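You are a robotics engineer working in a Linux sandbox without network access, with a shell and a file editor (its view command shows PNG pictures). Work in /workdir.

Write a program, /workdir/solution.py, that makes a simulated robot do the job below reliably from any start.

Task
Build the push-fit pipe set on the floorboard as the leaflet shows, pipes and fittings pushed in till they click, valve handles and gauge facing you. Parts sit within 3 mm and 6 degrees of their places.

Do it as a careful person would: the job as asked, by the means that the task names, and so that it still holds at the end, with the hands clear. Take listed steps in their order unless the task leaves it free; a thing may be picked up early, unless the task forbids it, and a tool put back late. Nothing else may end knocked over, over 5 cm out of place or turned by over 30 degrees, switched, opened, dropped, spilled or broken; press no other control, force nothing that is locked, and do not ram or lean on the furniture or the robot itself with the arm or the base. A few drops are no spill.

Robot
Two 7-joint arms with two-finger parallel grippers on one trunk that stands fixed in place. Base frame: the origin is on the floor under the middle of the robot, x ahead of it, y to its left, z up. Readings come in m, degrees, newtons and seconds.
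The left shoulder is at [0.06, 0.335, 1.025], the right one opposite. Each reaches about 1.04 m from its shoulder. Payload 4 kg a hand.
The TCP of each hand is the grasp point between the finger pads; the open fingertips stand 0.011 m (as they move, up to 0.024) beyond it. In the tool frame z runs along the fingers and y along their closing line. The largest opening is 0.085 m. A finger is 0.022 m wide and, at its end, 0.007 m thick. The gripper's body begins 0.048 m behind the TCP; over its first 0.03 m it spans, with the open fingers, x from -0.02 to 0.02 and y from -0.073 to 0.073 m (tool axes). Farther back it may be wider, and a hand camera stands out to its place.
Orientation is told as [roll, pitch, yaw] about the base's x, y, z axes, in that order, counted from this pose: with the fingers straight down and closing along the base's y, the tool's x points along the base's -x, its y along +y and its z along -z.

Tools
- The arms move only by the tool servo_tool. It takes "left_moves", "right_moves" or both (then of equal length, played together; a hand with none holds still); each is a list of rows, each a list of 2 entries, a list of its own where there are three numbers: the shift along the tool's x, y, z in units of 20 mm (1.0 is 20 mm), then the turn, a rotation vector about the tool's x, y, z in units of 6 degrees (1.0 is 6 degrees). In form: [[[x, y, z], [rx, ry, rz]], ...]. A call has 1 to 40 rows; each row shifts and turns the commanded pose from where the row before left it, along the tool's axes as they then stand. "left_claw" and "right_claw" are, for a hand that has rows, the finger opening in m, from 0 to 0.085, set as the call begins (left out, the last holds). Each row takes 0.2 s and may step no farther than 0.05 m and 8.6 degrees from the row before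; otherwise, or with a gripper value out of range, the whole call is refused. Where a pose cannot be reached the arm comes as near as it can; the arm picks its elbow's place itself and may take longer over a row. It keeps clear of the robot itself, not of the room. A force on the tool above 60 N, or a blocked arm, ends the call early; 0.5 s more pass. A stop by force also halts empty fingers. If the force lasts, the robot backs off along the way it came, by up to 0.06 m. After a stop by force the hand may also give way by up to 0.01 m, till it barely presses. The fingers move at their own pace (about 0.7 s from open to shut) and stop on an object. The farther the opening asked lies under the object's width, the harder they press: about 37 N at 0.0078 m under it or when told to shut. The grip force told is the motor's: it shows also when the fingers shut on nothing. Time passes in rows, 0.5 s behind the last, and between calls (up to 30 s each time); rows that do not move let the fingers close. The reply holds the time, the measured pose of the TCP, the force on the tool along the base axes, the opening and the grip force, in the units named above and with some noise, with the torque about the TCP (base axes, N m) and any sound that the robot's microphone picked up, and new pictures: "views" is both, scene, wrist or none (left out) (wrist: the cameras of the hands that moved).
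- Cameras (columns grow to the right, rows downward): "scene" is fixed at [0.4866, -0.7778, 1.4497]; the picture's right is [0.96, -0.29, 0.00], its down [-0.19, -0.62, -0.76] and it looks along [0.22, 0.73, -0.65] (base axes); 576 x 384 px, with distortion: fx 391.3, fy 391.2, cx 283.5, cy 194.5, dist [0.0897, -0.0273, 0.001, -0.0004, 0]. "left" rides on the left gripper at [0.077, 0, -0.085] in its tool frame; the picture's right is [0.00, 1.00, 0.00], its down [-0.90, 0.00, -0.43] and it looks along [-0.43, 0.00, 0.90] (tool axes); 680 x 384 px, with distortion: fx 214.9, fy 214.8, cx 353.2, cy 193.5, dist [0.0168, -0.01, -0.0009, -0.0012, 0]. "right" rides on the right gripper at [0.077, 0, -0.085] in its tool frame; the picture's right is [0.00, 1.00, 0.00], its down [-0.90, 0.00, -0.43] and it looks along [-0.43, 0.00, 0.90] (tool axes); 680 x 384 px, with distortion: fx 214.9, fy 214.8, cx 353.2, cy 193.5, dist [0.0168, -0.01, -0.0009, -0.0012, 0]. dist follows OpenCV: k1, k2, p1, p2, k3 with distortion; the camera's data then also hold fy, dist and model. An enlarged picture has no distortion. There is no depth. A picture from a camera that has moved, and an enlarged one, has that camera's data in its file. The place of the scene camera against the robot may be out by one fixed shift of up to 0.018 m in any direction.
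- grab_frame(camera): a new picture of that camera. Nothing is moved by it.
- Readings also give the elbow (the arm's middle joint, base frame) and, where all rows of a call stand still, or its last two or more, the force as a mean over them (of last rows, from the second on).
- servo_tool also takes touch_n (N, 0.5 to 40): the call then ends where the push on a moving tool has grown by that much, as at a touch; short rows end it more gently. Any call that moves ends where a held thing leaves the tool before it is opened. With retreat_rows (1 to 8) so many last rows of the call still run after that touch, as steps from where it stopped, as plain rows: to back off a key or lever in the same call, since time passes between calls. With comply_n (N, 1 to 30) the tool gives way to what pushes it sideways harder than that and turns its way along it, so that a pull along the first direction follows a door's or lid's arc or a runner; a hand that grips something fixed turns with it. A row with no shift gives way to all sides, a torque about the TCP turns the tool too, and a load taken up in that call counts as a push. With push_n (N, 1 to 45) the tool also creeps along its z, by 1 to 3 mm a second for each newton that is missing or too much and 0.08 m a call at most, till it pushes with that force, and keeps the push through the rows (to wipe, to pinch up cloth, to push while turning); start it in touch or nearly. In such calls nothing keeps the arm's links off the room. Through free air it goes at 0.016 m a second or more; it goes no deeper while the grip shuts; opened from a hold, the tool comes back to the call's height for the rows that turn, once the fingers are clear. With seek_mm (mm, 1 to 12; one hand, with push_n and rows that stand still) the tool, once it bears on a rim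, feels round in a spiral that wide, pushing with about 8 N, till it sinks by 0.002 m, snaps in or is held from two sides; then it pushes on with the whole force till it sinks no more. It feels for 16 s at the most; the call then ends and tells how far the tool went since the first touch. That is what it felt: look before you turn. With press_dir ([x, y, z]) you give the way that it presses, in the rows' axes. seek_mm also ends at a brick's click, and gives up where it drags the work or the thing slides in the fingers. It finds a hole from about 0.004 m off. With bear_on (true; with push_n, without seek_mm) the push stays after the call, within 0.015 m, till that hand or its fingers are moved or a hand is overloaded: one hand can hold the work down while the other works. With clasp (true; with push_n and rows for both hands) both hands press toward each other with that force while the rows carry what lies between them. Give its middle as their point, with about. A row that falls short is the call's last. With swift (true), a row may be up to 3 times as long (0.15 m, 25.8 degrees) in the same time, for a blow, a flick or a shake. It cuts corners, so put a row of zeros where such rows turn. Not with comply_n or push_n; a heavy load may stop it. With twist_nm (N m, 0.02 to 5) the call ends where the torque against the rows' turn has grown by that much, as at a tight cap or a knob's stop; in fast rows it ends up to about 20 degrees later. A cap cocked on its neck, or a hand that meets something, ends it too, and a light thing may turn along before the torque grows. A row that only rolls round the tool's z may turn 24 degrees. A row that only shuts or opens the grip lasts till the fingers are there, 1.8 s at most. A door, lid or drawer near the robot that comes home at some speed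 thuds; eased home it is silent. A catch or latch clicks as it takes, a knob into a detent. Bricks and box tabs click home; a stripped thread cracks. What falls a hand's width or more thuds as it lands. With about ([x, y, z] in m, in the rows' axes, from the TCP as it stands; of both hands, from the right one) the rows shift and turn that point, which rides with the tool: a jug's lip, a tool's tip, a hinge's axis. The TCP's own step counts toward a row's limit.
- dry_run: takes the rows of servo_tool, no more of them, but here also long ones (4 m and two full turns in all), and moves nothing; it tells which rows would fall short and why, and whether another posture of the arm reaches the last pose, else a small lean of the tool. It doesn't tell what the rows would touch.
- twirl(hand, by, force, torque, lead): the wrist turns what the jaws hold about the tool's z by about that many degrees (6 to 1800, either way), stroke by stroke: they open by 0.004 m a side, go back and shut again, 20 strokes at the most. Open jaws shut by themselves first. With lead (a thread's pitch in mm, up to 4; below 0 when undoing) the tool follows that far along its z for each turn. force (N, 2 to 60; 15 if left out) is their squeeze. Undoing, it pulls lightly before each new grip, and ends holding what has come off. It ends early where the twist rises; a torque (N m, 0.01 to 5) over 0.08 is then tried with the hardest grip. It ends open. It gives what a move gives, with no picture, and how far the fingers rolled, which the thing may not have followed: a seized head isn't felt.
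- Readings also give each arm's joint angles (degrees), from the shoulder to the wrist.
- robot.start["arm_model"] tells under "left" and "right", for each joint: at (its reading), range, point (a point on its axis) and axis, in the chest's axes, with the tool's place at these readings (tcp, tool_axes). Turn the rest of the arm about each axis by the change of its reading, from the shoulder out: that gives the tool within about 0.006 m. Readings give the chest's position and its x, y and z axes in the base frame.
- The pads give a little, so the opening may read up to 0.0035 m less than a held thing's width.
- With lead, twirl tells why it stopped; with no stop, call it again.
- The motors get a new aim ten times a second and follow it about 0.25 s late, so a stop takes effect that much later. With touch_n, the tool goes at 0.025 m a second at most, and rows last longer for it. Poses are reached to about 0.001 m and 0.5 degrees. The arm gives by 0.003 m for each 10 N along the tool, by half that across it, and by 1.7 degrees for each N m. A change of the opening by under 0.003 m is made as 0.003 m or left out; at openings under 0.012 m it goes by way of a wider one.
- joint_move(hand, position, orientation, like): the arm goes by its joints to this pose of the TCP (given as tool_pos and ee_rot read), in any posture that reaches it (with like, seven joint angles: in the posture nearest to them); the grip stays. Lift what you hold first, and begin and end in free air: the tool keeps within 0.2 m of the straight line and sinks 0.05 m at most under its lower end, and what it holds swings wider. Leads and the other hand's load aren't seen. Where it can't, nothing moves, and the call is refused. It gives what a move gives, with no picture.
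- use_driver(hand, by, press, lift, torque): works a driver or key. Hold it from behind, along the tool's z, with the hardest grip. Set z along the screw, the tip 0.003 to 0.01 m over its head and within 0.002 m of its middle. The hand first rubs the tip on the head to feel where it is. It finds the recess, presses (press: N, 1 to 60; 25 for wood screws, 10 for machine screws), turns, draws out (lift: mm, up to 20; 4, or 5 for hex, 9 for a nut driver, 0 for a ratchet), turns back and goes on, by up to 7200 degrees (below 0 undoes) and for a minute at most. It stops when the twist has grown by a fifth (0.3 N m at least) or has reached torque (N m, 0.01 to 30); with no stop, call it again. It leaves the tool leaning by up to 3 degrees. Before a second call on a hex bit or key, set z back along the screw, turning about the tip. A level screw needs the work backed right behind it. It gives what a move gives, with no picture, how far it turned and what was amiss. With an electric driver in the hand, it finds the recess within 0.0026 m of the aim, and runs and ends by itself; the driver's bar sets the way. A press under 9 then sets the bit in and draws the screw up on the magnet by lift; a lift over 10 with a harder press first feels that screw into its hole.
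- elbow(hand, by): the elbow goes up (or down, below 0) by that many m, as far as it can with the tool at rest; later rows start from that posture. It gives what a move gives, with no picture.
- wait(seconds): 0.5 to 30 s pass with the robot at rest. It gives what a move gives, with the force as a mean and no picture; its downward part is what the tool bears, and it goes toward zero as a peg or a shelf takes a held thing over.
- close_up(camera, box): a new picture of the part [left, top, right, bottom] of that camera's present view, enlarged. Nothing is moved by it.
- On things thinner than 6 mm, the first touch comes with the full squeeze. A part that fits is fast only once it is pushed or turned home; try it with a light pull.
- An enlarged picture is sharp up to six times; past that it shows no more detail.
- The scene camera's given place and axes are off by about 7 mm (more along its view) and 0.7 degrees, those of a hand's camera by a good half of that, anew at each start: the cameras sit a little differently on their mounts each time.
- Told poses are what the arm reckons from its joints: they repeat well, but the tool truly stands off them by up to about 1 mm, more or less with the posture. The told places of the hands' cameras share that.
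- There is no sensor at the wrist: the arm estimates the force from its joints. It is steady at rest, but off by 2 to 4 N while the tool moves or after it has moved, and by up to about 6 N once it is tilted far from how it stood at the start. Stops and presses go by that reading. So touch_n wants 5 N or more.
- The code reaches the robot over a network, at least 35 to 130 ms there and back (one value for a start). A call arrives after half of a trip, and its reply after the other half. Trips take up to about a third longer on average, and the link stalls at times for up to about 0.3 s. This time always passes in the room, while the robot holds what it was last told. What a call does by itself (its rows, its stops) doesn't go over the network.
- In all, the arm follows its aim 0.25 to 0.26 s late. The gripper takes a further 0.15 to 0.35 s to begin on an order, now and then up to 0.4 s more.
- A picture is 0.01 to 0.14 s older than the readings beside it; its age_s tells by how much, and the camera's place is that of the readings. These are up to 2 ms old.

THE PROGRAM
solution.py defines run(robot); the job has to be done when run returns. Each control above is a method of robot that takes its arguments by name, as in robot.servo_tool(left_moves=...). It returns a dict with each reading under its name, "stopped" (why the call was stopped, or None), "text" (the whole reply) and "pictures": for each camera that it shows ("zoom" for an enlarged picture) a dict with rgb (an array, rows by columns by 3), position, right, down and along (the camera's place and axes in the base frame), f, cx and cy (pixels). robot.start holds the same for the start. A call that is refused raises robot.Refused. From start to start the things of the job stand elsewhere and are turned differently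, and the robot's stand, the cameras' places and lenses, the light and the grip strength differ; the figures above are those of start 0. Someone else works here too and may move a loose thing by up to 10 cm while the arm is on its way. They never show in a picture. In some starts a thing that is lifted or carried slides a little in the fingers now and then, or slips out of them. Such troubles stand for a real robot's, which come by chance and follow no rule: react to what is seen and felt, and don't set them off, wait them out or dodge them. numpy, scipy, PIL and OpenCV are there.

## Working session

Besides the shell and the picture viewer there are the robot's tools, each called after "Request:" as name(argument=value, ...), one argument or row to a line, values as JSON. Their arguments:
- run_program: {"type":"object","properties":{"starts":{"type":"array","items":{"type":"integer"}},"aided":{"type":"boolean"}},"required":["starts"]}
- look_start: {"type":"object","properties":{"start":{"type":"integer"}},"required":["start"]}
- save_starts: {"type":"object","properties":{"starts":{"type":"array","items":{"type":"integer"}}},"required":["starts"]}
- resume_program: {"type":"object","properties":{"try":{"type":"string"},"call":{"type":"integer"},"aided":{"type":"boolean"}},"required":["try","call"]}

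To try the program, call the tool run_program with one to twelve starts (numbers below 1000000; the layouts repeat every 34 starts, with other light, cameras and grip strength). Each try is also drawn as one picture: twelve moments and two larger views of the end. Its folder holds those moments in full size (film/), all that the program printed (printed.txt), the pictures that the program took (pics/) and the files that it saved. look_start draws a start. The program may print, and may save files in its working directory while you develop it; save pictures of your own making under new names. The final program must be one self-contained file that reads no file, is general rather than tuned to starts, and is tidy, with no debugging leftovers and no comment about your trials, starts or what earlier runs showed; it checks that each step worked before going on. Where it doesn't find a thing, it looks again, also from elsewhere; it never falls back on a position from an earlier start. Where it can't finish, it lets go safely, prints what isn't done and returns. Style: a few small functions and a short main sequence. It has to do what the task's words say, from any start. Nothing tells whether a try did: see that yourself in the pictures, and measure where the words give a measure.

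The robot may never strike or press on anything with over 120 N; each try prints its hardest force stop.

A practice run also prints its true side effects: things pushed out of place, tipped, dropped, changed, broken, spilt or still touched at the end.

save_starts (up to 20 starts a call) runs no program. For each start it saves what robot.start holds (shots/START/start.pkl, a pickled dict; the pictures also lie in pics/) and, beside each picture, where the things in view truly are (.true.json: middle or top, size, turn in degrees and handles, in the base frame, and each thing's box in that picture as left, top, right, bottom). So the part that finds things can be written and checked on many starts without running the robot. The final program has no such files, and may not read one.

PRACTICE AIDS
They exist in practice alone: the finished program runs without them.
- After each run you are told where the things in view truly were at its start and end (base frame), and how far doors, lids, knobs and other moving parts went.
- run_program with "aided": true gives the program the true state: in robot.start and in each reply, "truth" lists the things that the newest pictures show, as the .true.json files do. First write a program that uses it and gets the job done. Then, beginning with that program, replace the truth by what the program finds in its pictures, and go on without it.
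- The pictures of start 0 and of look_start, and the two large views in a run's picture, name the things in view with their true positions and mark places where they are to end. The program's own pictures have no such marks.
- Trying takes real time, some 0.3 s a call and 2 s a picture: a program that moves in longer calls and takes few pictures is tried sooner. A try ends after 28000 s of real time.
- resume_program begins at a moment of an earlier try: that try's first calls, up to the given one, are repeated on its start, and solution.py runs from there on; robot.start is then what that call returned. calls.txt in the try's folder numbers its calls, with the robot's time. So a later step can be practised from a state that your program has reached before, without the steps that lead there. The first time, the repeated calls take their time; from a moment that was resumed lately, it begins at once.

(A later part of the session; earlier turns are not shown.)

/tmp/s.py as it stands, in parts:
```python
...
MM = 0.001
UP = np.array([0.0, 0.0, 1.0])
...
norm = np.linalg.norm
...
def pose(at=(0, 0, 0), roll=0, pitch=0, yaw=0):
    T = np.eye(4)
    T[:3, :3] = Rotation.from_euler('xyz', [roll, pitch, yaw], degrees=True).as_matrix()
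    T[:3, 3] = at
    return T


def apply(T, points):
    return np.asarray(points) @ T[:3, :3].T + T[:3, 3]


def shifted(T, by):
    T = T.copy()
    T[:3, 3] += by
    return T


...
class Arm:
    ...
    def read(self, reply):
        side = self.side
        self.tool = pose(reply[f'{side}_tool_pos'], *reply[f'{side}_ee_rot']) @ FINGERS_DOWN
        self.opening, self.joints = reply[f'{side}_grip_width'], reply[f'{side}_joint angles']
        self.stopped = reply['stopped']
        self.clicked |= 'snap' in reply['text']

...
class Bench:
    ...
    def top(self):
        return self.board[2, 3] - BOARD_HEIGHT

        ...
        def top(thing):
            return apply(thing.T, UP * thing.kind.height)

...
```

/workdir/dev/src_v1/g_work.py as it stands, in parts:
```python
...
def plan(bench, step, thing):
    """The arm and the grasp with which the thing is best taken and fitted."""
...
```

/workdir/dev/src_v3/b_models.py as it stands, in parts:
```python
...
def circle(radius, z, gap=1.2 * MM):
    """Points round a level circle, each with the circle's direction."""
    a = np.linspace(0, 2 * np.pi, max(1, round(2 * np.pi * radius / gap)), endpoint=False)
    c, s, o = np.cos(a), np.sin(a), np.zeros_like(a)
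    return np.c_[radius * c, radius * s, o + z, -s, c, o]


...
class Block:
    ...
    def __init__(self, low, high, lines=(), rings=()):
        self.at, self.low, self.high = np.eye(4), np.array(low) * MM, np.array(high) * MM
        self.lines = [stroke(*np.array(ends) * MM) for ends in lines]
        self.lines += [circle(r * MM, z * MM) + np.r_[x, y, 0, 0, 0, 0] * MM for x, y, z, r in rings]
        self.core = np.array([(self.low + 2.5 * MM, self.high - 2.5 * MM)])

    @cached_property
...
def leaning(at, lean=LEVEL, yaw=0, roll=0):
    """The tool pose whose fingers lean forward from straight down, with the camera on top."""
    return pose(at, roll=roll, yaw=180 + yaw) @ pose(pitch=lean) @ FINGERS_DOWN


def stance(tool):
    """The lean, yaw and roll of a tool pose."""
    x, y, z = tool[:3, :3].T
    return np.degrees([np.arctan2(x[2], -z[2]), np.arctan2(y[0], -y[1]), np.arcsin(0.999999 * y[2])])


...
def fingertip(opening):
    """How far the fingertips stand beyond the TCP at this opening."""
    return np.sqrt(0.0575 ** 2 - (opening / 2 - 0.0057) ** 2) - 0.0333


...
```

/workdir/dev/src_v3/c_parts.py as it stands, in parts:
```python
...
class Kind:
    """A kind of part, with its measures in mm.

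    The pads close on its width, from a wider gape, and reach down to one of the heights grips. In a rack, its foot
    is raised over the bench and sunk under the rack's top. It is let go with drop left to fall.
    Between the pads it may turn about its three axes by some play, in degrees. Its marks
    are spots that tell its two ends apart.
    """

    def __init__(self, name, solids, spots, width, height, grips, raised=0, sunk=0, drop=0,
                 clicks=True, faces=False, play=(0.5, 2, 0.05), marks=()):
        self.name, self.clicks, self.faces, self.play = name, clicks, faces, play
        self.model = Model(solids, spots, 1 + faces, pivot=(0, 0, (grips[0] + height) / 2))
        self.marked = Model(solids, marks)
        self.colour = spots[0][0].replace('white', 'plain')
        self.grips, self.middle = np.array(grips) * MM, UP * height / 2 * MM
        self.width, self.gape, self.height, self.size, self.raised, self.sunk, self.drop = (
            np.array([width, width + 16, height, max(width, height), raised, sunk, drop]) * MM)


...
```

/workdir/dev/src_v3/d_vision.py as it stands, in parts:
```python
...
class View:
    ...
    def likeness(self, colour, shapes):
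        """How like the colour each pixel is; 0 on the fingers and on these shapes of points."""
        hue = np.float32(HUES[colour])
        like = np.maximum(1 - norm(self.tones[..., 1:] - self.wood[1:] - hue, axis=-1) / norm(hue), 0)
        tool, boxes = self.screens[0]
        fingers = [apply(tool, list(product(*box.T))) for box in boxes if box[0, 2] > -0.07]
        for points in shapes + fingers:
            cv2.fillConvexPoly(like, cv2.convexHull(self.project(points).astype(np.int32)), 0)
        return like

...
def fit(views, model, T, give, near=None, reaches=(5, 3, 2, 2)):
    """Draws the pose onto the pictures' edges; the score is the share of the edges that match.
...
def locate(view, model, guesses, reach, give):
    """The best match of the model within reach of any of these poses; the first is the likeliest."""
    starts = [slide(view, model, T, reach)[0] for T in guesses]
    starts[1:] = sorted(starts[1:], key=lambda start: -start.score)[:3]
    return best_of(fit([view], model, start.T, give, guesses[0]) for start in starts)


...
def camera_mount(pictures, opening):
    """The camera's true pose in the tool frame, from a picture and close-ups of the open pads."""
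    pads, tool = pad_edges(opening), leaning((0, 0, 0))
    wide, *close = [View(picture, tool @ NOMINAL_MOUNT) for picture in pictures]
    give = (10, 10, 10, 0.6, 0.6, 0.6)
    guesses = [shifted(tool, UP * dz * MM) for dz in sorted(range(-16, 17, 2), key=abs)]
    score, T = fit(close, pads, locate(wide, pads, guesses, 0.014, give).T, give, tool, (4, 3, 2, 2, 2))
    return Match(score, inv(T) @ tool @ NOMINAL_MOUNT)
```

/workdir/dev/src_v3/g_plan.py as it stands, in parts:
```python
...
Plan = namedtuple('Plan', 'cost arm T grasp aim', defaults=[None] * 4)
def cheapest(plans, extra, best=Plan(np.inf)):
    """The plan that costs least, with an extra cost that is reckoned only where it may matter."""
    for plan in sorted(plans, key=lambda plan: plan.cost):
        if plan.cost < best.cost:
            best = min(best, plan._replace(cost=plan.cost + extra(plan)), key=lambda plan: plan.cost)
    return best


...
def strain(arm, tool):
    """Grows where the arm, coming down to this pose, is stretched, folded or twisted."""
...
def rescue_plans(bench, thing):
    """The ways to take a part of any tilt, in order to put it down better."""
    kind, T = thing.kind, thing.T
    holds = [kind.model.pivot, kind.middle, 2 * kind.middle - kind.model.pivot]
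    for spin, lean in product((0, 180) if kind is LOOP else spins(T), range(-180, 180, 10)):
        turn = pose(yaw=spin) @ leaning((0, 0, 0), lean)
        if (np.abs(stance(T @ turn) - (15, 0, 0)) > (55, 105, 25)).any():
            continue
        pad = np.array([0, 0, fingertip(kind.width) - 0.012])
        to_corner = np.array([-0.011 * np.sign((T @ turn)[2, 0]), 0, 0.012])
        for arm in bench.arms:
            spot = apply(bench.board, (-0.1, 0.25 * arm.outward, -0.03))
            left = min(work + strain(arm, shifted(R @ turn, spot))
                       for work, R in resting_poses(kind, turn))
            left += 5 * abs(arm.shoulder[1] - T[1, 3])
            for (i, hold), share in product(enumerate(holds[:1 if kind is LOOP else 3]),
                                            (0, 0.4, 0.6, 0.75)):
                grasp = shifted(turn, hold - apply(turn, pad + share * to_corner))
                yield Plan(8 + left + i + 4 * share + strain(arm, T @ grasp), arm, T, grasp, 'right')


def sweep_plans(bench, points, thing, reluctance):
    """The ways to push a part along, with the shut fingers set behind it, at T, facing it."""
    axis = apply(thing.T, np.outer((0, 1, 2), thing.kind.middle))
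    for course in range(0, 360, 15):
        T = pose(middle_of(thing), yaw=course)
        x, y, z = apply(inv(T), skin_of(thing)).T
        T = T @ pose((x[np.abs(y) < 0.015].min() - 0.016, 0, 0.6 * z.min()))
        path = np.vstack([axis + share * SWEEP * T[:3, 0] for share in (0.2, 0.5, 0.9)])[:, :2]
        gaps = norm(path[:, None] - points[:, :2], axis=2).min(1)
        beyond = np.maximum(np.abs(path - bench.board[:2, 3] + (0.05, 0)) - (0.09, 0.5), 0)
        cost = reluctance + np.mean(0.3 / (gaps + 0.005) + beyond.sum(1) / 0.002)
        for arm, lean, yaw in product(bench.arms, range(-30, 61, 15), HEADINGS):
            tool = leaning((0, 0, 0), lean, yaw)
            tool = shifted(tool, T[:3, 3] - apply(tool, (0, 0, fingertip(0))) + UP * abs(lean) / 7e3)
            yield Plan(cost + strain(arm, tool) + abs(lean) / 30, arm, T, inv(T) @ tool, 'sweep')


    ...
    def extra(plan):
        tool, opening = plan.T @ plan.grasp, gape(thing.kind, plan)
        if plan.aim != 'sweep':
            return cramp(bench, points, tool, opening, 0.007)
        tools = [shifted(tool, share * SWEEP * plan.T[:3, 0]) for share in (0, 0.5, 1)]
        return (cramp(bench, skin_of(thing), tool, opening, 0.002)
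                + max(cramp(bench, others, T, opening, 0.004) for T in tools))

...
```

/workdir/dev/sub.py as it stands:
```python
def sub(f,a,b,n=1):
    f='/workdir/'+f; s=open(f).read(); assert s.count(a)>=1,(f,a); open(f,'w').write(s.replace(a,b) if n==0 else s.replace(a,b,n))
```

```bash
cd /workdir && cat > /tmp/e.py <<'E'
exec(open('/workdir/dev/sub.py').read())
sub('src/b_models.py',"""        self.lines += [circle(r * MM, z * MM) + np.r_[x, y, 0, 0, 0, 0] * MM for x, y, z, r in rings]
""","""        self.lines += [circle(r * MM, z * MM) + np.r_[x, y, 0, 0, 0, 0] * MM
                       for x, y, z, r in rings]
""")
sub('src/b_models.py',"""    return np.degrees([np.arctan2(x[2], -z[2]), np.arctan2(y[0], -y[1]), np.arcsin(0.999999 * y[2])])
""","""    return np.degrees(np.arctan2([x[2], y[0], y[2]], [-z[2], -y[1], norm(y[:2])]))
""")
sub('src/c_parts.py',"""    The pads close on its width, from a wider gape, and reach down to one of the heights grips. In a rack, its foot
    is raised over the bench and sunk under the rack's top. It is let go with drop left to fall.
    Between the pads it may turn about its three axes by some play, in degrees. Its marks
    are spots that tell its two ends apart.
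""","""    The pads close on its width, from a wider gape, and reach down to one of the heights grips.
    In a rack, its foot is raised over the bench and sunk under the rack's top. It is let go with
    drop left to fall. Between the pads it may turn about its three axes by some play, in degrees.
    Its marks are spots that tell its two ends apart.
""")
sub('src/d_vision.py',"""        like = np.maximum(1 - norm(self.tones[..., 1:] - self.wood[1:] - hue, axis=-1) / norm(hue), 0)
""","""        unlike = norm(self.tones[..., 1:] - self.wood[1:] - hue, axis=-1) / norm(hue)
        like = np.maximum(1 - unlike, 0)
""")
sub('src/d_vision.py','''"""The best match of the model within reach of any of these poses; the first is the likeliest."""''','''"""The model's best match within reach of any of these poses, the first being likeliest."""''')
sub('src/d_vision.py',"""    score, T = fit(close, pads, locate(wide, pads, guesses, 0.014, give).T, give, tool, (4, 3, 2, 2, 2))
""","""    rough = locate(wide, pads, guesses, 0.014, give)
    score, T = fit(close, pads, rough.T, give, tool, (4, 3, 2, 2, 2))
""")
sub('src/g_plan.py',"""            best = min(best, plan._replace(cost=plan.cost + extra(plan)), key=lambda plan: plan.cost)
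""","""            plan = plan._replace(cost=plan.cost + extra(plan))
            best = plan if plan.cost < best.cost else best
""")
sub('src/g_plan.py',"""                yield Plan(8 + left + i + 4 * share + strain(arm, T @ grasp), arm, T, grasp, 'right')
""","""                cost = 8 + left + i + 4 * share + strain(arm, T @ grasp)
                yield Plan(cost, arm, T, grasp, 'right')
""")
sub('src/g_plan.py',"""            tool = leaning((0, 0, 0), lean, yaw)
            tool = shifted(tool, T[:3, 3] - apply(tool, (0, 0, fingertip(0))) + UP * abs(lean) / 7e3)
""","""            tool = leaning(T[:3, 3] + UP * abs(lean) / 7 * MM, lean, yaw) @ pose(UP * -fingertip(0))
""")
E
python3 /tmp/e.py; for f in src/*.py; do tail -c1 $f | xxd -p; done; cat src/*.py > /tmp/s.py;  awk 'length>100 {print FILENAME":"FNR": "length": "$0}' /tmp/s.py; grep -n -B3 -A2 '^# ---' /tmp/s.py | head -90; cat src/*.py dev/hook.py > solution.py; python3 -c "import solution"; python3 dev/t20.py | head -20
```

```text
34-        print(trouble)
35-
36-
37:# ---------------------------------------------------------------- poses
38-
39-def pose(at=(0, 0, 0), roll=0, pitch=0, yaw=0):
--
80-    return v / np.maximum(norm(v, axis=-1, keepdims=True), 1e-12)
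81-
82-
83:# ---------------------------------------------------------------- models
84-
85-def stroke(a, b, gap=1.2 * MM):
--
196-        return points[seen], ways[seen]
197-
198-
199:# ---------------------------------------------------------------- the hand
200-
201-FINGERS_DOWN = np.diag([-1.0, 1.0, -1.0, 1.0])
--
268-    return min(np.maximum(low - P, P - high).max(1).min(initial=1)
269-               for low, high in hand_boxes(opening))
270-
271:# ---------------------------------------------------------------- the parts and the leaflet
272-
273-def ring(radius, z):
--
408-    return pipes + collars + inserts + stop_ends + valves + [step(LOOP, 0, 21.5, valves)]
409-
410-
411:# ---------------------------------------------------------------- seeing
412-
413-HUES = {'wood': (0, 0), 'plain': (-0.11, -0.22), 'red': (0.65, -0.16), 'blue': (-0.48, -0.66),
--
643-    return Match(score, inv(T) @ tool @ NOMINAL_MOUNT)
644-
645-
646:# ---------------------------------------------------------------- finding parts
647-
648-Thing = namedtuple('Thing', 'kind T score')
--
769-    return thing
770-
771-
772:# ---------------------------------------------------------------- an arm
773-
774-STILL = [[0, 0, 0], [0, 0, 0]]
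--
907-        raise Trouble(f'the {self.side} camera does not show its own fingers')
908-
909-
910:# ---------------------------------------------------------------- the bench
911-
912-OVERHEAD = 0.33  # the camera's height over the bench when it looks for parts
--
1108-                yield from self.comb(kind, views, near)
1109-
1110-
1111:# ---------------------------------------------------------------- choosing a grasp
1112-
1113-LEANS = 25, 35, 45, 15, 55, 5
--
1269-    return cheapest(plans, lambda plan: cramp(bench, points, plan.T @ grasp, kind.gape, 0.015)).T
1270-
1271-
1272:# ---------------------------------------------------------------- handling a part
1273-
1274-def headroom(kind, T, tool):
--
1349-    let_go(arm, kind, T)
1350-
1351-
1352:# ---------------------------------------------------------------- fitting a part
1353-
1354-def aim(bench, arm, step, seat):
--
1435-    arm.parted = None
1436-
1437-
1438:# ---------------------------------------------------------------- the job
1439-
1440-def build(bench, step):
[(array([757., 207., 740.]), array([853., 334., 768.])), (array([624., 179., 740.]), array([716., 286., 756.])), (array([ 806., -392.,  740.]), array([ 843., -268.,  760.]))]
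wide insert (739, 197, 750) -22 right 42.3 left l5 y-22 r0 course -22 room 1.7 2s
wide insert (733, 258, 749) -10 right 37.1 left l5 y-10 r0 course -10 room 3.5 2s
wide insert (778, 186, 750) 6 sweep 49.0 left l15 y-0 r0 course 180 room 2.7 7s
wide insert (735, 258, 749) 90 sweep 42.4 left l15 y-90 r0 course 90 room 1.9 6s
wide insert (746, 258, 749) 90 right 49.4 left l-15 y90 r0 course 90 room -3.6 9s
red valve (899, -259, 757) 0 right 69.7 right l40 y-0 r15 course 0 room -1.9 2s
red valve (851, -228, 757) 76 right 75.8 right l-0 y76 r15 course 56 room -2.3 3s
red valve (780, -30, 757) 90 right 88.7 right l-0 y-90 r-15 course 90 room -7.3 72s
thin red pipe (735, 258, 747.5) 90 sweep 45.7 left l0 y-90 r0 course 90 room 2.5 11s
thin red pipe (749, 258, 747.5) 90 right 53.7 left l-20 y90 r0 course 90 room -3.9 15s
wide red pipe (645, 0, 751) 90 sweep 47.3 left l60 y-30 r0 course -90 room 3.8 38s
wide red pipe (868, 250, 751) 90 right 85.1 left l-20 y90 r15 course 90 room -2.0 2s
thin collar (735, 258, 745.5) 0 sweep 42.2 left l15 y-90 r0 course 90 room 2.5 7sbash: xxd: command not found
bash: xxd: command not found
bash: xxd: command not found
bash: xxd: command not found
bash: xxd: command not found
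bash: xxd: command not found
bash: xxd: command not found
bash: xxd: command not found
bash: xxd: command not found
```

```bash
cd /workdir && sed -i '1i\\' src/c_parts.py && cat src/*.py | grep -n -B3 'the parts and the leaflet' ; cat src/*.py dev/hook.py > solution.py; python3 -c "import solution"
```

```text
269-               for low, high in hand_boxes(opening))
270-
271-
272:# ---------------------------------------------------------------- the parts and the leaflet
```

Request:
run_program(
  starts=[68,69,70,71,72,73,74,75,76,77],
  aided=true,
)

```text
start 68: the program ran to its end; ended at 470 s after 258 calls; force stops 0; side effects: pf pipe on the floor; picture: runs/031_start68/film.png
truly, at the start (base frame, m): thin pipe collar middle [0.705, 0.357, 0.745], turned -92.0 degrees; thin pipe insert middle [0.642, 0.267, 0.762], turned -90.0 degrees; wide pipe collar middle [0.597, -0.189, 0.745], turned -73.0 degrees; wide pipe insert middle [0.698, 0.197, 0.762], turned -90.0 degrees; wide pipe collar middle [0.57, 0.299, 0.745], turned -97.0 degrees; wide pipe insert middle [0.698, 0.267, 0.762], turned -90.0 degrees; thin pipe collar middle [0.662, -0.389, 0.745], turned -92.0 degrees; thin pipe insert middle [0.642, 0.197, 0.762], turned -90.0 degrees; thin red pipe middle [0.775, 0.225, 0.79], turned -90.0 degrees; push-fit stop end middle [0.773, -0.465, 0.755], turned -100.0 degrees; wide red pipe middle [0.835, 0.315, 0.802], turned -90.0 degrees; red service valve middle [0.74, -0.365, 0.776], turned -108.0 degrees; wide blue pipe middle [0.835, 0.225, 0.802], turned -90.0 degrees; blue service valve middle [0.698, -0.215, 0.776], turned -123.0 degrees; thin blue pipe middle [0.775, 0.315, 0.79], turned -90.0 degrees; push-fit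 stop end middle [0.734, -0.302, 0.755], turned -88.0 degrees
truly, at the end (base frame, m): thin pipe collar middle [0.705, 0.357, 0.745], turned -92.0 degrees; thin pipe insert middle [0.642, 0.267, 0.762], turned -90.0 degrees; wide pipe collar middle [0.597, -0.189, 0.745], turned -73.0 degrees; wide pipe insert middle [0.698, 0.197, 0.762], turned -90.0 degrees; wide pipe collar middle [0.57, 0.299, 0.745], turned -97.0 degrees; wide pipe insert middle [0.698, 0.267, 0.762], turned -90.0 degrees; thin pipe collar middle [0.662, -0.389, 0.745], turned -92.0 degrees; thin pipe insert middle [0.642, 0.197, 0.762], turned -90.0 degrees; thin red pipe middle [0.705, 0.088, 0.808], turned -90.0 degrees; push-fit stop end middle [0.773, -0.465, 0.755], turned -100.0 degrees; wide red pipe middle [0.705, 0.013, 0.82], turned -90.0 degrees; red service valve middle [0.74, -0.365, 0.776], turned -108.0 degrees; wide blue pipe middle [0.705, -0.073, 0.82], turned -90.0 degrees; blue service valve middle [0.698, -0.215, 0.776], turned -123.0 degrees; thin blue pipe middle [0.006, 0.392, 0.008], turned 91.0 degrees; push-fit stop end middle [0.734, -0.302, 0.755], turned -88.0 degrees
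[117] the left hand did not get the thin blue pipe in
[126] the left hand did not get the thin blue pipe in
[135] the left hand did not get the thin blue pipe in
[137] the thin blue pipe slipped out of the fingers
[257] the thin blue pipe could not be fitted
[258] not fitted: thin blue pipe, thin collar, wide collar, wide collar, thin collar, thin insert, wide insert, wide insert, thin insert, stop end, stop end, red valve, blue valve, gauge loop
[258] cpu 133 s

start 69: the program ran to its end; ended at 656 s after 409 calls; force stops 0; side effects: none; picture: runs/031_start69/film.png
truly, at the start (base frame, m): thin pipe collar middle [0.724, 0.35, 0.745], turned -92.0 degrees; thin pipe insert middle [0.642, 0.267, 0.762], turned -90.0 degrees; wide pipe collar middle [0.607, -0.241, 0.745], turned -116.0 degrees; wide pipe insert middle [0.698, 0.197, 0.762], turned -90.0 degrees; wide pipe collar middle [0.604, 0.325, 0.745], turned -92.0 degrees; wide pipe insert middle [0.698, 0.267, 0.762], turned -90.0 degrees; thin pipe collar middle [0.624, -0.323, 0.745], turned -84.0 degrees; thin pipe insert middle [0.642, 0.197, 0.762], turned -90.0 degrees; thin red pipe middle [0.775, 0.225, 0.79], turned -90.0 degrees; push-fit stop end middle [0.567, -0.338, 0.755], turned -64.0 degrees; wide red pipe middle [0.835, 0.315, 0.802], turned -90.0 degrees; red service valve middle [0.709, -0.34, 0.776], turned -64.0 degrees; wide blue pipe middle [0.835, 0.225, 0.802], turned -90.0 degrees; blue service valve middle [0.785, -0.175, 0.776], turned -104.0 degrees; thin blue pipe middle [0.775, 0.315, 0.79], turned -90.0 degrees; push-fit stop end middle [0.745, -0.46, 0.755], turned -70.0 degrees
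truly, at the end (base frame, m): thin pipe collar middle [0.705, 0.087, 0.803], turned -108.0 degrees; thin pipe insert middle [0.705, -0.148, 0.84], turned -90.0 degrees; wide pipe collar middle [0.705, -0.074, 0.803], turned -115.0 degrees; wide pipe insert middle [0.705, 0.013, 0.864], turned -90.0 degrees; wide pipe collar middle [0.705, 0.013, 0.803], turned -77.0 degrees; wide pipe insert middle [0.705, -0.073, 0.864], turned -94.0 degrees; thin pipe collar middle [0.705, -0.148, 0.803], turned -70.0 degrees; thin pipe insert middle [0.705, 0.088, 0.84], turned -90.0 degrees; thin red pipe middle [0.705, 0.088, 0.808], turned -90.0 degrees; push-fit stop end middle [0.705, 0.088, 0.85], turned -64.0 degrees; wide red pipe middle [0.705, 0.013, 0.82], turned -90.0 degrees; red service valve middle [0.698, 0.013, 0.891], turned -89.0 degrees; wide blue pipe middle [0.705, -0.073, 0.82], turned -90.0 degrees; blue service valve middle [0.698, -0.073, 0.891], turned -89.0 degrees; thin blue pipe middle [0.705, -0.148, 0.808], turned -90.0 degrees; push-fit stop end middle [0.705, -0.148, 0.85], turned -71.0 degrees
[409] the pipe set is built
[409] cpu 84 s

start 70: the program ran to its end; ended at 649 s after 409 calls; force stops 0; side effects: none; picture: runs/031_start70/film.png
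truly, at the start (base frame, m): thin pipe collar middle [0.698, 0.351, 0.745], turned -57.0 degrees; thin pipe insert middle [0.642, 0.267, 0.762], turned -90.0 degrees; wide pipe collar middle [0.578, -0.237, 0.745], turned -116.0 degrees; wide pipe insert middle [0.698, 0.197, 0.762], turned -90.0 degrees; wide pipe collar middle [0.555, 0.379, 0.745], turned -88.0 degrees; wide pipe insert middle [0.698, 0.267, 0.762], turned -90.0 degrees; thin pipe collar middle [0.624, -0.37, 0.745], turned -98.0 degrees; thin pipe insert middle [0.642, 0.197, 0.762], turned -90.0 degrees; thin red pipe middle [0.775, 0.225, 0.79], turned -90.0 degrees; push-fit stop end middle [0.556, -0.351, 0.755], turned -89.0 degrees; wide red pipe middle [0.835, 0.315, 0.802], turned -90.0 degrees; red service valve middle [0.762, -0.318, 0.776], turned -78.0 degrees; wide blue pipe middle [0.835, 0.225, 0.802], turned -90.0 degrees; blue service valve middle [0.772, -0.162, 0.776], turned -87.0 degrees; thin blue pipe middle [0.775, 0.315, 0.79], turned -90.0 degrees; push-fit stop end middle [0.687, -0.3, 0.755], turned -61.0 degrees
truly, at the end (base frame, m): thin pipe collar middle [0.705, 0.088, 0.803], turned -72.0 degrees; thin pipe insert middle [0.705, -0.148, 0.84], turned -90.0 degrees; wide pipe collar middle [0.705, 0.012, 0.803], turned -115.0 degrees; wide pipe insert middle [0.705, 0.013, 0.864], turned -90.0 degrees; wide pipe collar middle [0.706, -0.073, 0.803], turned -88.0 degrees; wide pipe insert middle [0.705, -0.073, 0.864], turned -91.0 degrees; thin pipe collar middle [0.705, -0.148, 0.803], turned -83.0 degrees; thin pipe insert middle [0.705, 0.088, 0.84], turned -92.0 degrees; push-fit stop end middle [0.705, -0.148, 0.85], turned -89.0 degrees; wide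 red pipe middle [0.705, 0.013, 0.82], turned -89.0 degrees; red service valve middle [0.698, 0.013, 0.891], turned -92.0 degrees; wide blue pipe middle [0.705, -0.073, 0.82], turned -89.0 degrees; blue service valve middle [0.698, -0.073, 0.891], turned -90.0 degrees; thin blue pipe middle [0.705, -0.148, 0.808], turned -89.0 degrees; push-fit stop end middle [0.705, 0.088, 0.85], turned -61.0 degrees; copper test loop middle [0.705, -0.031, 0.961], turned -90.0 degrees
[409] the pipe set is built
[409] cpu 83 s

start 71: the program ran to its end; ended at 640 s after 421 calls; force stops 0; side effects: none; picture: runs/031_start71/film.png
truly, at the start (base frame, m): thin pipe collar middle [0.58, 0.281, 0.745], turned -114.0 degrees; thin pipe insert middle [0.642, 0.267, 0.762], turned -90.0 degrees; wide pipe collar middle [0.564, -0.185, 0.745], turned -77.0 degrees; wide pipe insert middle [0.698, 0.197, 0.762], turned -90.0 degrees; wide pipe collar middle [0.757, 0.394, 0.745], turned -88.0 degrees; wide pipe insert middle [0.698, 0.267, 0.762], turned -90.0 degrees; thin pipe collar middle [0.641, -0.273, 0.745], turned -58.0 degrees; thin pipe insert middle [0.642, 0.197, 0.762], turned -90.0 degrees; thin red pipe middle [0.775, 0.225, 0.79], turned -90.0 degrees; push-fit stop end middle [0.559, -0.303, 0.755], turned -117.0 degrees; wide red pipe middle [0.835, 0.315, 0.802], turned -90.0 degrees; red service valve middle [0.827, -0.216, 0.776], turned -78.0 degrees; wide blue pipe middle [0.835, 0.225, 0.802], turned -90.0 degrees; blue service valve middle [0.728, -0.278, 0.776], turned -109.0 degrees; thin blue pipe middle [0.775, 0.315, 0.79], turned -90.0 degrees; push-fit stop end middle [0.662, -0.408, 0.755], turned -119.0 degrees
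truly, at the end (base frame, m): thin pipe collar middle [0.705, 0.088, 0.803], turned -128.0 degrees; thin pipe insert middle [0.705, -0.148, 0.84], turned -91.0 degrees; wide pipe collar middle [0.705, 0.013, 0.803], turned -76.0 degrees; wide pipe insert middle [0.705, 0.013, 0.864], turned -90.0 degrees; wide pipe collar middle [0.704, -0.073, 0.803], turned -87.0 degrees; wide pipe insert middle [0.705, -0.073, 0.864], turned -89.0 degrees; thin pipe collar middle [0.705, -0.149, 0.803], turned -43.0 degrees; thin pipe insert middle [0.705, 0.088, 0.84], turned -94.0 degrees; thin red pipe middle [0.705, 0.088, 0.808], turned -89.0 degrees; push-fit stop end middle [0.705, 0.088, 0.85], turned -117.0 degrees; wide red pipe middle [0.705, 0.013, 0.82], turned -90.0 degrees; red service valve middle [0.698, 0.013, 0.891], turned -90.0 degrees; wide blue pipe middle [0.705, -0.073, 0.82], turned -120.0 degrees; blue service valve middle [0.698, -0.073, 0.891], turned -90.0 degrees; thin blue pipe middle [0.705, -0.148, 0.808], turned -90.0 degrees; push-fit stop end middle [0.705, -0.148, 0.85], turned -119.0 degrees
[96] the left hand did not get the wide blue pipe in
[421] the pipe set is built
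[421] cpu 86 s

start 72: the program ran to its end; ended at 670 s after 416 calls; force stops 0; side effects: none; picture: runs/031_start72/film.png
truly, at the start (base frame, m): thin pipe collar middle [0.704, 0.325, 0.745], turned -110.0 degrees; thin pipe insert middle [0.642, 0.267, 0.762], turned -90.0 degrees; wide pipe collar middle [0.631, -0.196, 0.745], turned -72.0 degrees; wide pipe insert middle [0.698, 0.197, 0.762], turned -90.0 degrees; wide pipe collar middle [0.617, 0.331, 0.745], turned -102.0 degrees; wide pipe insert middle [0.698, 0.267, 0.762], turned -90.0 degrees; thin pipe collar middle [0.626, -0.373, 0.745], turned -84.0 degrees; thin pipe insert middle [0.642, 0.197, 0.762], turned -90.0 degrees; thin red pipe middle [0.775, 0.225, 0.79], turned -90.0 degrees; push-fit stop end middle [0.551, -0.437, 0.755], turned -97.0 degrees; wide red pipe middle [0.835, 0.315, 0.802], turned -90.0 degrees; red service valve middle [0.699, -0.318, 0.776], turned -77.0 degrees; wide blue pipe middle [0.835, 0.225, 0.802], turned -90.0 degrees; blue service valve middle [0.737, -0.255, 0.776], turned -79.0 degrees; thin blue pipe middle [0.775, 0.315, 0.79], turned -90.0 degrees; push-fit stop end middle [0.703, -0.448, 0.755], turned -109.0 degrees
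truly, at the end (base frame, m): thin pipe collar middle [0.705, 0.087, 0.803], turned -171.0 degrees; thin pipe insert middle [0.705, -0.148, 0.84], turned -91.0 degrees; wide pipe collar middle [0.705, 0.013, 0.803], turned -73.0 degrees; wide pipe insert middle [0.705, 0.013, 0.864], turned -95.0 degrees; wide pipe collar middle [0.705, -0.073, 0.803], turned -72.0 degrees; wide pipe insert middle [0.705, -0.073, 0.864], turned -90.0 degrees; thin pipe collar middle [0.705, -0.149, 0.803], turned -68.0 degrees; thin pipe insert middle [0.705, 0.088, 0.84], turned -90.0 degrees; thin red pipe middle [0.705, 0.088, 0.808], turned -90.0 degrees; push-fit stop end middle [0.705, -0.148, 0.85], turned -96.0 degrees; wide red pipe middle [0.705, 0.013, 0.82], turned -90.0 degrees; red service valve middle [0.698, 0.013, 0.891], turned -90.0 degrees; wide blue pipe middle [0.705, -0.073, 0.82], turned -90.0 degrees; blue service valve middle [0.698, -0.073, 0.891], turned -91.0 degrees; thin blue pipe middle [0.705, -0.148, 0.808], turned -90.0 degrees; push-fit stop end middle [0.705, 0.088, 0.85], turned -109.0 degrees
[416] the pipe set is built
[416] cpu 87 s

start 73: the program ran to its end; ended at 1074 s after 604 calls; force stops 0; side effects: none; picture: runs/031_start73/film.png
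truly, at the start (base frame, m): thin pipe collar middle [0.639, 0.324, 0.745], turned -89.0 degrees; thin pipe insert middle [0.642, 0.267, 0.762], turned -90.0 degrees; wide pipe collar middle [0.624, -0.25, 0.745], turned -81.0 degrees; wide pipe insert middle [0.698, 0.197, 0.762], turned -90.0 degrees; wide pipe collar middle [0.616, 0.402, 0.745], turned -110.0 degrees; wide pipe insert middle [0.698, 0.267, 0.762], turned -90.0 degrees; thin pipe collar middle [0.703, -0.393, 0.745], turned -103.0 degrees; thin pipe insert middle [0.642, 0.197, 0.762], turned -90.0 degrees; thin red pipe middle [0.775, 0.225, 0.79], turned -90.0 degrees; push-fit stop end middle [0.548, -0.441, 0.755], turned -77.0 degrees; wide red pipe middle [0.835, 0.315, 0.802], turned -90.0 degrees; red service valve middle [0.761, -0.332, 0.776], turned -85.0 degrees; wide blue pipe middle [0.835, 0.225, 0.802], turned -90.0 degrees; blue service valve middle [0.766, -0.216, 0.776], turned -88.0 degrees; thin blue pipe middle [0.775, 0.315, 0.79], turned -90.0 degrees; push-fit stop end middle [0.686, -0.328, 0.755], turned -78.0 degrees
truly, at the end (base frame, m): thin pipe collar middle [0.705, -0.148, 0.803], turned -29.0 degrees; thin pipe insert middle [0.705, -0.148, 0.84], turned -90.0 degrees; wide pipe collar middle [0.706, 0.013, 0.803], turned -81.0 degrees; wide pipe insert middle [0.705, 0.013, 0.864], turned -91.0 degrees; wide pipe collar middle [0.704, -0.073, 0.803], turned -109.0 degrees; wide pipe insert middle [0.705, -0.073, 0.864], turned -91.0 degrees; thin pipe collar middle [0.705, 0.088, 0.803], turned -107.0 degrees; thin pipe insert middle [0.705, 0.088, 0.84], turned -90.0 degrees; thin red pipe middle [0.705, 0.088, 0.808], turned 96.0 degrees; push-fit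 stop end middle [0.705, -0.148, 0.85], turned -73.0 degrees; wide red pipe middle [0.705, 0.013, 0.82], turned -90.0 degrees; red service valve middle [0.726, -0.293, 0.764], turned -128.0 degrees; wide blue pipe middle [0.705, -0.073, 0.82], turned -90.0 degrees; blue service valve middle [0.766, -0.216, 0.776], turned -88.0 degrees; thin blue pipe middle [0.705, -0.148, 0.808], turned -90.0 degrees; push-fit stop end middle [0.705, 0.088, 0.85], turned -43.0 degrees
[44] the thin red pipe slipped out of the fingers
[369] the right hand does not see the stop end where it was
[461] the red valve slipped out of the fingers
[603] the red valve could not be fitted
[604] not fitted: red valve, blue valve, gauge loop
[604] cpu 264 s

start 74: the program ran to its end; ended at 660 s after 413 calls; force stops 0; side effects: none; picture: runs/031_start74/film.png
truly, at the start (base frame, m): thin pipe collar middle [0.715, 0.331, 0.745], turned -127.0 degrees; thin pipe insert middle [0.642, 0.267, 0.762], turned -90.0 degrees; wide pipe collar middle [0.741, -0.24, 0.745], turned -92.0 degrees; wide pipe insert middle [0.698, 0.197, 0.762], turned -90.0 degrees; wide pipe collar middle [0.565, 0.29, 0.745], turned -85.0 degrees; wide pipe insert middle [0.698, 0.267, 0.762], turned -90.0 degrees; thin pipe collar middle [0.609, -0.239, 0.745], turned -72.0 degrees; thin pipe insert middle [0.642, 0.197, 0.762], turned -90.0 degrees; thin red pipe middle [0.775, 0.225, 0.79], turned -90.0 degrees; push-fit stop end middle [0.665, -0.393, 0.755], turned -58.0 degrees; wide red pipe middle [0.835, 0.315, 0.802], turned -90.0 degrees; red service valve middle [0.741, -0.362, 0.776], turned -90.0 degrees; wide blue pipe middle [0.835, 0.225, 0.802], turned -90.0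 degrees; blue service valve middle [0.809, -0.152, 0.776], turned -85.0 degrees; thin blue pipe middle [0.775, 0.315, 0.79], turned -90.0 degrees; push-fit stop end middle [0.739, -0.465, 0.755], turned -104.0 degrees
truly, at the end (base frame, m): thin pipe collar middle [0.705, 0.088, 0.803], turned -172.0 degrees; thin pipe insert middle [0.705, -0.148, 0.84], turned -90.0 degrees; wide pipe collar middle [0.706, 0.013, 0.803], turned -152.0 degrees; wide pipe insert middle [0.705, 0.013, 0.864], turned -92.0 degrees; wide pipe collar middle [0.705, -0.074, 0.803], turned -85.0 degrees; wide pipe insert middle [0.705, -0.073, 0.864], turned -90.0 degrees; thin pipe collar middle [0.705, -0.148, 0.803], turned -58.0 degrees; thin pipe insert middle [0.705, 0.088, 0.84], turned -90.0 degrees; thin red pipe middle [0.705, 0.088, 0.808], turned -89.0 degrees; push-fit stop end middle [0.705, 0.088, 0.85], turned -58.0 degrees; wide red pipe middle [0.705, 0.013, 0.82], turned -90.0 degrees; red service valve middle [0.698, 0.013, 0.891], turned -88.0 degrees; wide blue pipe middle [0.705, -0.073, 0.82], turned -90.0 degrees; blue service valve middle [0.698, -0.073, 0.891], turned -92.0 degrees; thin blue pipe middle [0.705, -0.148, 0.808], turned -90.0 degrees; push-fit stop end middle [0.705, -0.148, 0.85], turned -105.0 degrees
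[413] the pipe set is built
[413] cpu 86 s

start 75: the program ran to its end; ended at 1121 s after 631 calls; force stops 0; side effects: pf valve blue on the floor; picture: runs/031_start75/film.png
truly, at the start (base frame, m): thin pipe collar middle [0.683, 0.325, 0.745], turned -93.0 degrees; thin pipe insert middle [0.642, 0.267, 0.762], turned -90.0 degrees; wide pipe collar middle [0.597, -0.259, 0.745], turned -65.0 degrees; wide pipe insert middle [0.698, 0.197, 0.762], turned -90.0 degrees; wide pipe collar middle [0.565, 0.368, 0.745], turned -81.0 degrees; wide pipe insert middle [0.698, 0.267, 0.762], turned -90.0 degrees; thin pipe collar middle [0.734, -0.239, 0.745], turned -85.0 degrees; thin pipe insert middle [0.642, 0.197, 0.762], turned -90.0 degrees; thin red pipe middle [0.775, 0.225, 0.79], turned -90.0 degrees; push-fit stop end middle [0.624, -0.391, 0.755], turned -103.0 degrees; wide red pipe middle [0.835, 0.315, 0.802], turned -90.0 degrees; red service valve middle [0.745, -0.328, 0.776], turned -108.0 degrees; wide blue pipe middle [0.835, 0.225, 0.802], turned -90.0 degrees; blue service valve middle [0.806, -0.17, 0.776], turned -86.0 degrees; thin blue pipe middle [0.775, 0.315, 0.79], turned -90.0 degrees; push-fit stop end middle [0.766, -0.425, 0.755], turned -85.0 degrees
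truly, at the end (base frame, m): thin pipe collar middle [0.705, 0.088, 0.803], turned 178.0 degrees; thin pipe insert middle [0.705, -0.148, 0.84], turned -85.0 degrees; wide pipe collar middle [0.705, 0.013, 0.803], turned -66.0 degrees; wide pipe insert middle [0.705, 0.013, 0.864], turned -90.0 degrees; wide pipe collar middle [0.706, -0.074, 0.803], turned -80.0 degrees; wide pipe insert middle [0.705, -0.073, 0.864], turned -92.0 degrees; thin pipe collar middle [0.705, -0.148, 0.803], turned -147.0 degrees; thin pipe insert middle [0.705, 0.088, 0.84], turned -89.0 degrees; thin red pipe middle [0.705, 0.088, 0.808], turned 65.0 degrees; push-fit stop end middle [0.705, 0.088, 0.85], turned -103.0 degrees; wide red pipe middle [0.705, 0.013, 0.82], turned -90.0 degrees; red service valve middle [0.698, 0.013, 0.891], turned -91.0 degrees; wide blue pipe middle [0.705, -0.073, 0.82], turned -90.0 degrees; blue service valve middle [0.428, -0.025, 0.015], turned 41.0 degrees; thin blue pipe middle [0.705, -0.148, 0.808], turned -90.0 degrees; push-fit stop end middle [0.705, -0.148, 0.85], turned -83.0 degrees
[43] the thin red pipe slipped out of the fingers
[62] the left hand does not see the thin red pipe clearly in its fingers
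[238] the thin collar slipped out of the fingers
[431] the blue valve slipped out of the fingers
[454] the left hand does not reach [0.6 0.4 1.1]
[478] the blue valve slipped out of the fingers
[630] the blue valve could not be fitted
[631] not fitted: blue valve, gauge loop
[631] cpu 255 s

start 76: the program ran to its end; ended at 1010 s after 601 calls; force stops 0; side effects: none; picture: runs/031_start76/film.png
truly, at the start (base frame, m): thin pipe collar middle [0.57, 0.252, 0.745], turned -68.0 degrees; thin pipe insert middle [0.642, 0.267, 0.762], turned -90.0 degrees; wide pipe collar middle [0.61, -0.174, 0.745], turned -93.0 degrees; wide pipe insert middle [0.698, 0.197, 0.762], turned -90.0 degrees; wide pipe collar middle [0.616, 0.359, 0.745], turned -68.0 degrees; wide pipe insert middle [0.698, 0.267, 0.762], turned -90.0 degrees; thin pipe collar middle [0.556, -0.356, 0.745], turned -76.0 degrees; thin pipe insert middle [0.642, 0.197, 0.762], turned -90.0 degrees; thin red pipe middle [0.775, 0.225, 0.79], turned -90.0 degrees; push-fit stop end middle [0.621, -0.463, 0.755], turned -100.0 degrees; wide red pipe middle [0.835, 0.315, 0.802], turned -90.0 degrees; red service valve middle [0.695, -0.322, 0.776], turned -70.0 degrees; wide blue pipe middle [0.835, 0.225, 0.802], turned -90.0 degrees; blue service valve middle [0.722, -0.25, 0.776], turned -88.0 degrees; thin blue pipe middle [0.775, 0.315, 0.79], turned -90.0 degrees; push-fit stop end middle [0.761, -0.465, 0.755], turned -61.0 degrees
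truly, at the end (base frame, m): thin pipe collar middle [0.705, 0.088, 0.803], turned -84.0 degrees; thin pipe insert middle [0.705, -0.148, 0.84], turned -90.0 degrees; wide pipe collar middle [0.705, 0.012, 0.803], turned -94.0 degrees; wide pipe insert middle [0.705, 0.013, 0.864], turned -87.0 degrees; wide pipe collar middle [0.705, -0.073, 0.803], turned -68.0 degrees; wide pipe insert middle [0.705, -0.073, 0.864], turned -90.0 degrees; thin pipe collar middle [0.705, -0.148, 0.803], turned -60.0 degrees; thin pipe insert middle [0.705, 0.088, 0.84], turned -93.0 degrees; thin red pipe middle [0.705, 0.088, 0.808], turned -108.0 degrees; push-fit stop end middle [0.705, -0.148, 0.85], turned -105.0 degrees; wide red pipe middle [0.705, 0.013, 0.82], turned -91.0 degrees; red service valve middle [0.698, 0.013, 0.891], turned -89.0 degrees; wide blue pipe middle [0.705, -0.073, 0.82], turned -166.0 degrees; blue service valve middle [0.698, -0.073, 0.891], turned -89.0 degrees; thin blue pipe middle [0.705, -0.148, 0.808], turned -74.0 degrees; push-fit stop end middle [0.705, 0.088, 0.85], turned -129.0 degrees
[88] the wide blue pipe slipped out of the fingers
[337] the right hand does not see the stop end where it was
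[476] the gauge loop slipped out of the fingers
[532] the gauge loop slipped out of the fingers
[549] the gauge loop slipped out of the fingers
[601] the pipe set is built
[601] cpu 173 s

start 77: the program ran to its end; ended at 663 s after 415 calls; force stops 0; side effects: none; picture: runs/031_start77/film.png
truly, at the start (base frame, m): thin pipe collar middle [0.736, 0.38, 0.745], turned -109.0 degrees; thin pipe insert middle [0.642, 0.267, 0.762], turned -90.0 degrees; wide pipe collar middle [0.677, -0.238, 0.745], turned -85.0 degrees; wide pipe insert middle [0.698, 0.197, 0.762], turned -90.0 degrees; wide pipe collar middle [0.577, 0.311, 0.745], turned -91.0 degrees; wide pipe insert middle [0.698, 0.267, 0.762], turned -90.0 degrees; thin pipe collar middle [0.606, -0.238, 0.745], turned -118.0 degrees; thin pipe insert middle [0.642, 0.197, 0.762], turned -90.0 degrees; thin red pipe middle [0.775, 0.225, 0.79], turned -90.0 degrees; push-fit stop end middle [0.562, -0.403, 0.755], turned -59.0 degrees; wide red pipe middle [0.835, 0.315, 0.802], turned -90.0 degrees; red service valve middle [0.758, -0.336, 0.776], turned -85.0 degrees; wide blue pipe middle [0.835, 0.225, 0.802], turned -90.0 degrees; blue service valve middle [0.63, -0.132, 0.776], turned -82.0 degrees; thin blue pipe middle [0.775, 0.315, 0.79], turned -90.0 degrees; push-fit stop end middle [0.68, -0.395, 0.755], turned -61.0 degrees
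truly, at the end (base frame, m): thin pipe collar middle [0.705, -0.148, 0.803], turned -108.0 degrees; thin pipe insert middle [0.705, -0.148, 0.84], turned -90.0 degrees; wide pipe collar middle [0.705, 0.013, 0.803], turned -145.0 degrees; wide pipe insert middle [0.705, 0.013, 0.864], turned -91.0 degrees; wide pipe collar middle [0.705, -0.073, 0.803], turned -91.0 degrees; wide pipe insert middle [0.705, -0.073, 0.864], turned -91.0 degrees; thin pipe collar middle [0.705, 0.088, 0.803], turned -118.0 degrees; thin pipe insert middle [0.705, 0.087, 0.84], turned -91.0 degrees; thin red pipe middle [0.705, 0.088, 0.808], turned -90.0 degrees; push-fit stop end middle [0.705, -0.148, 0.85], turned -60.0 degrees; wide red pipe middle [0.705, 0.013, 0.82], turned -90.0 degrees; red service valve middle [0.698, 0.013, 0.891], turned -90.0 degrees; wide blue pipe middle [0.705, -0.073, 0.82], turned -90.0 degrees; blue service valve middle [0.698, -0.073, 0.891], turned -90.0 degrees; thin blue pipe middle [0.705, -0.148, 0.808], turned -90.0 degrees; push-fit stop end middle [0.705, 0.088, 0.85], turned -62.0 degrees
[415] the pipe set is built
[415] cpu 85 s
```

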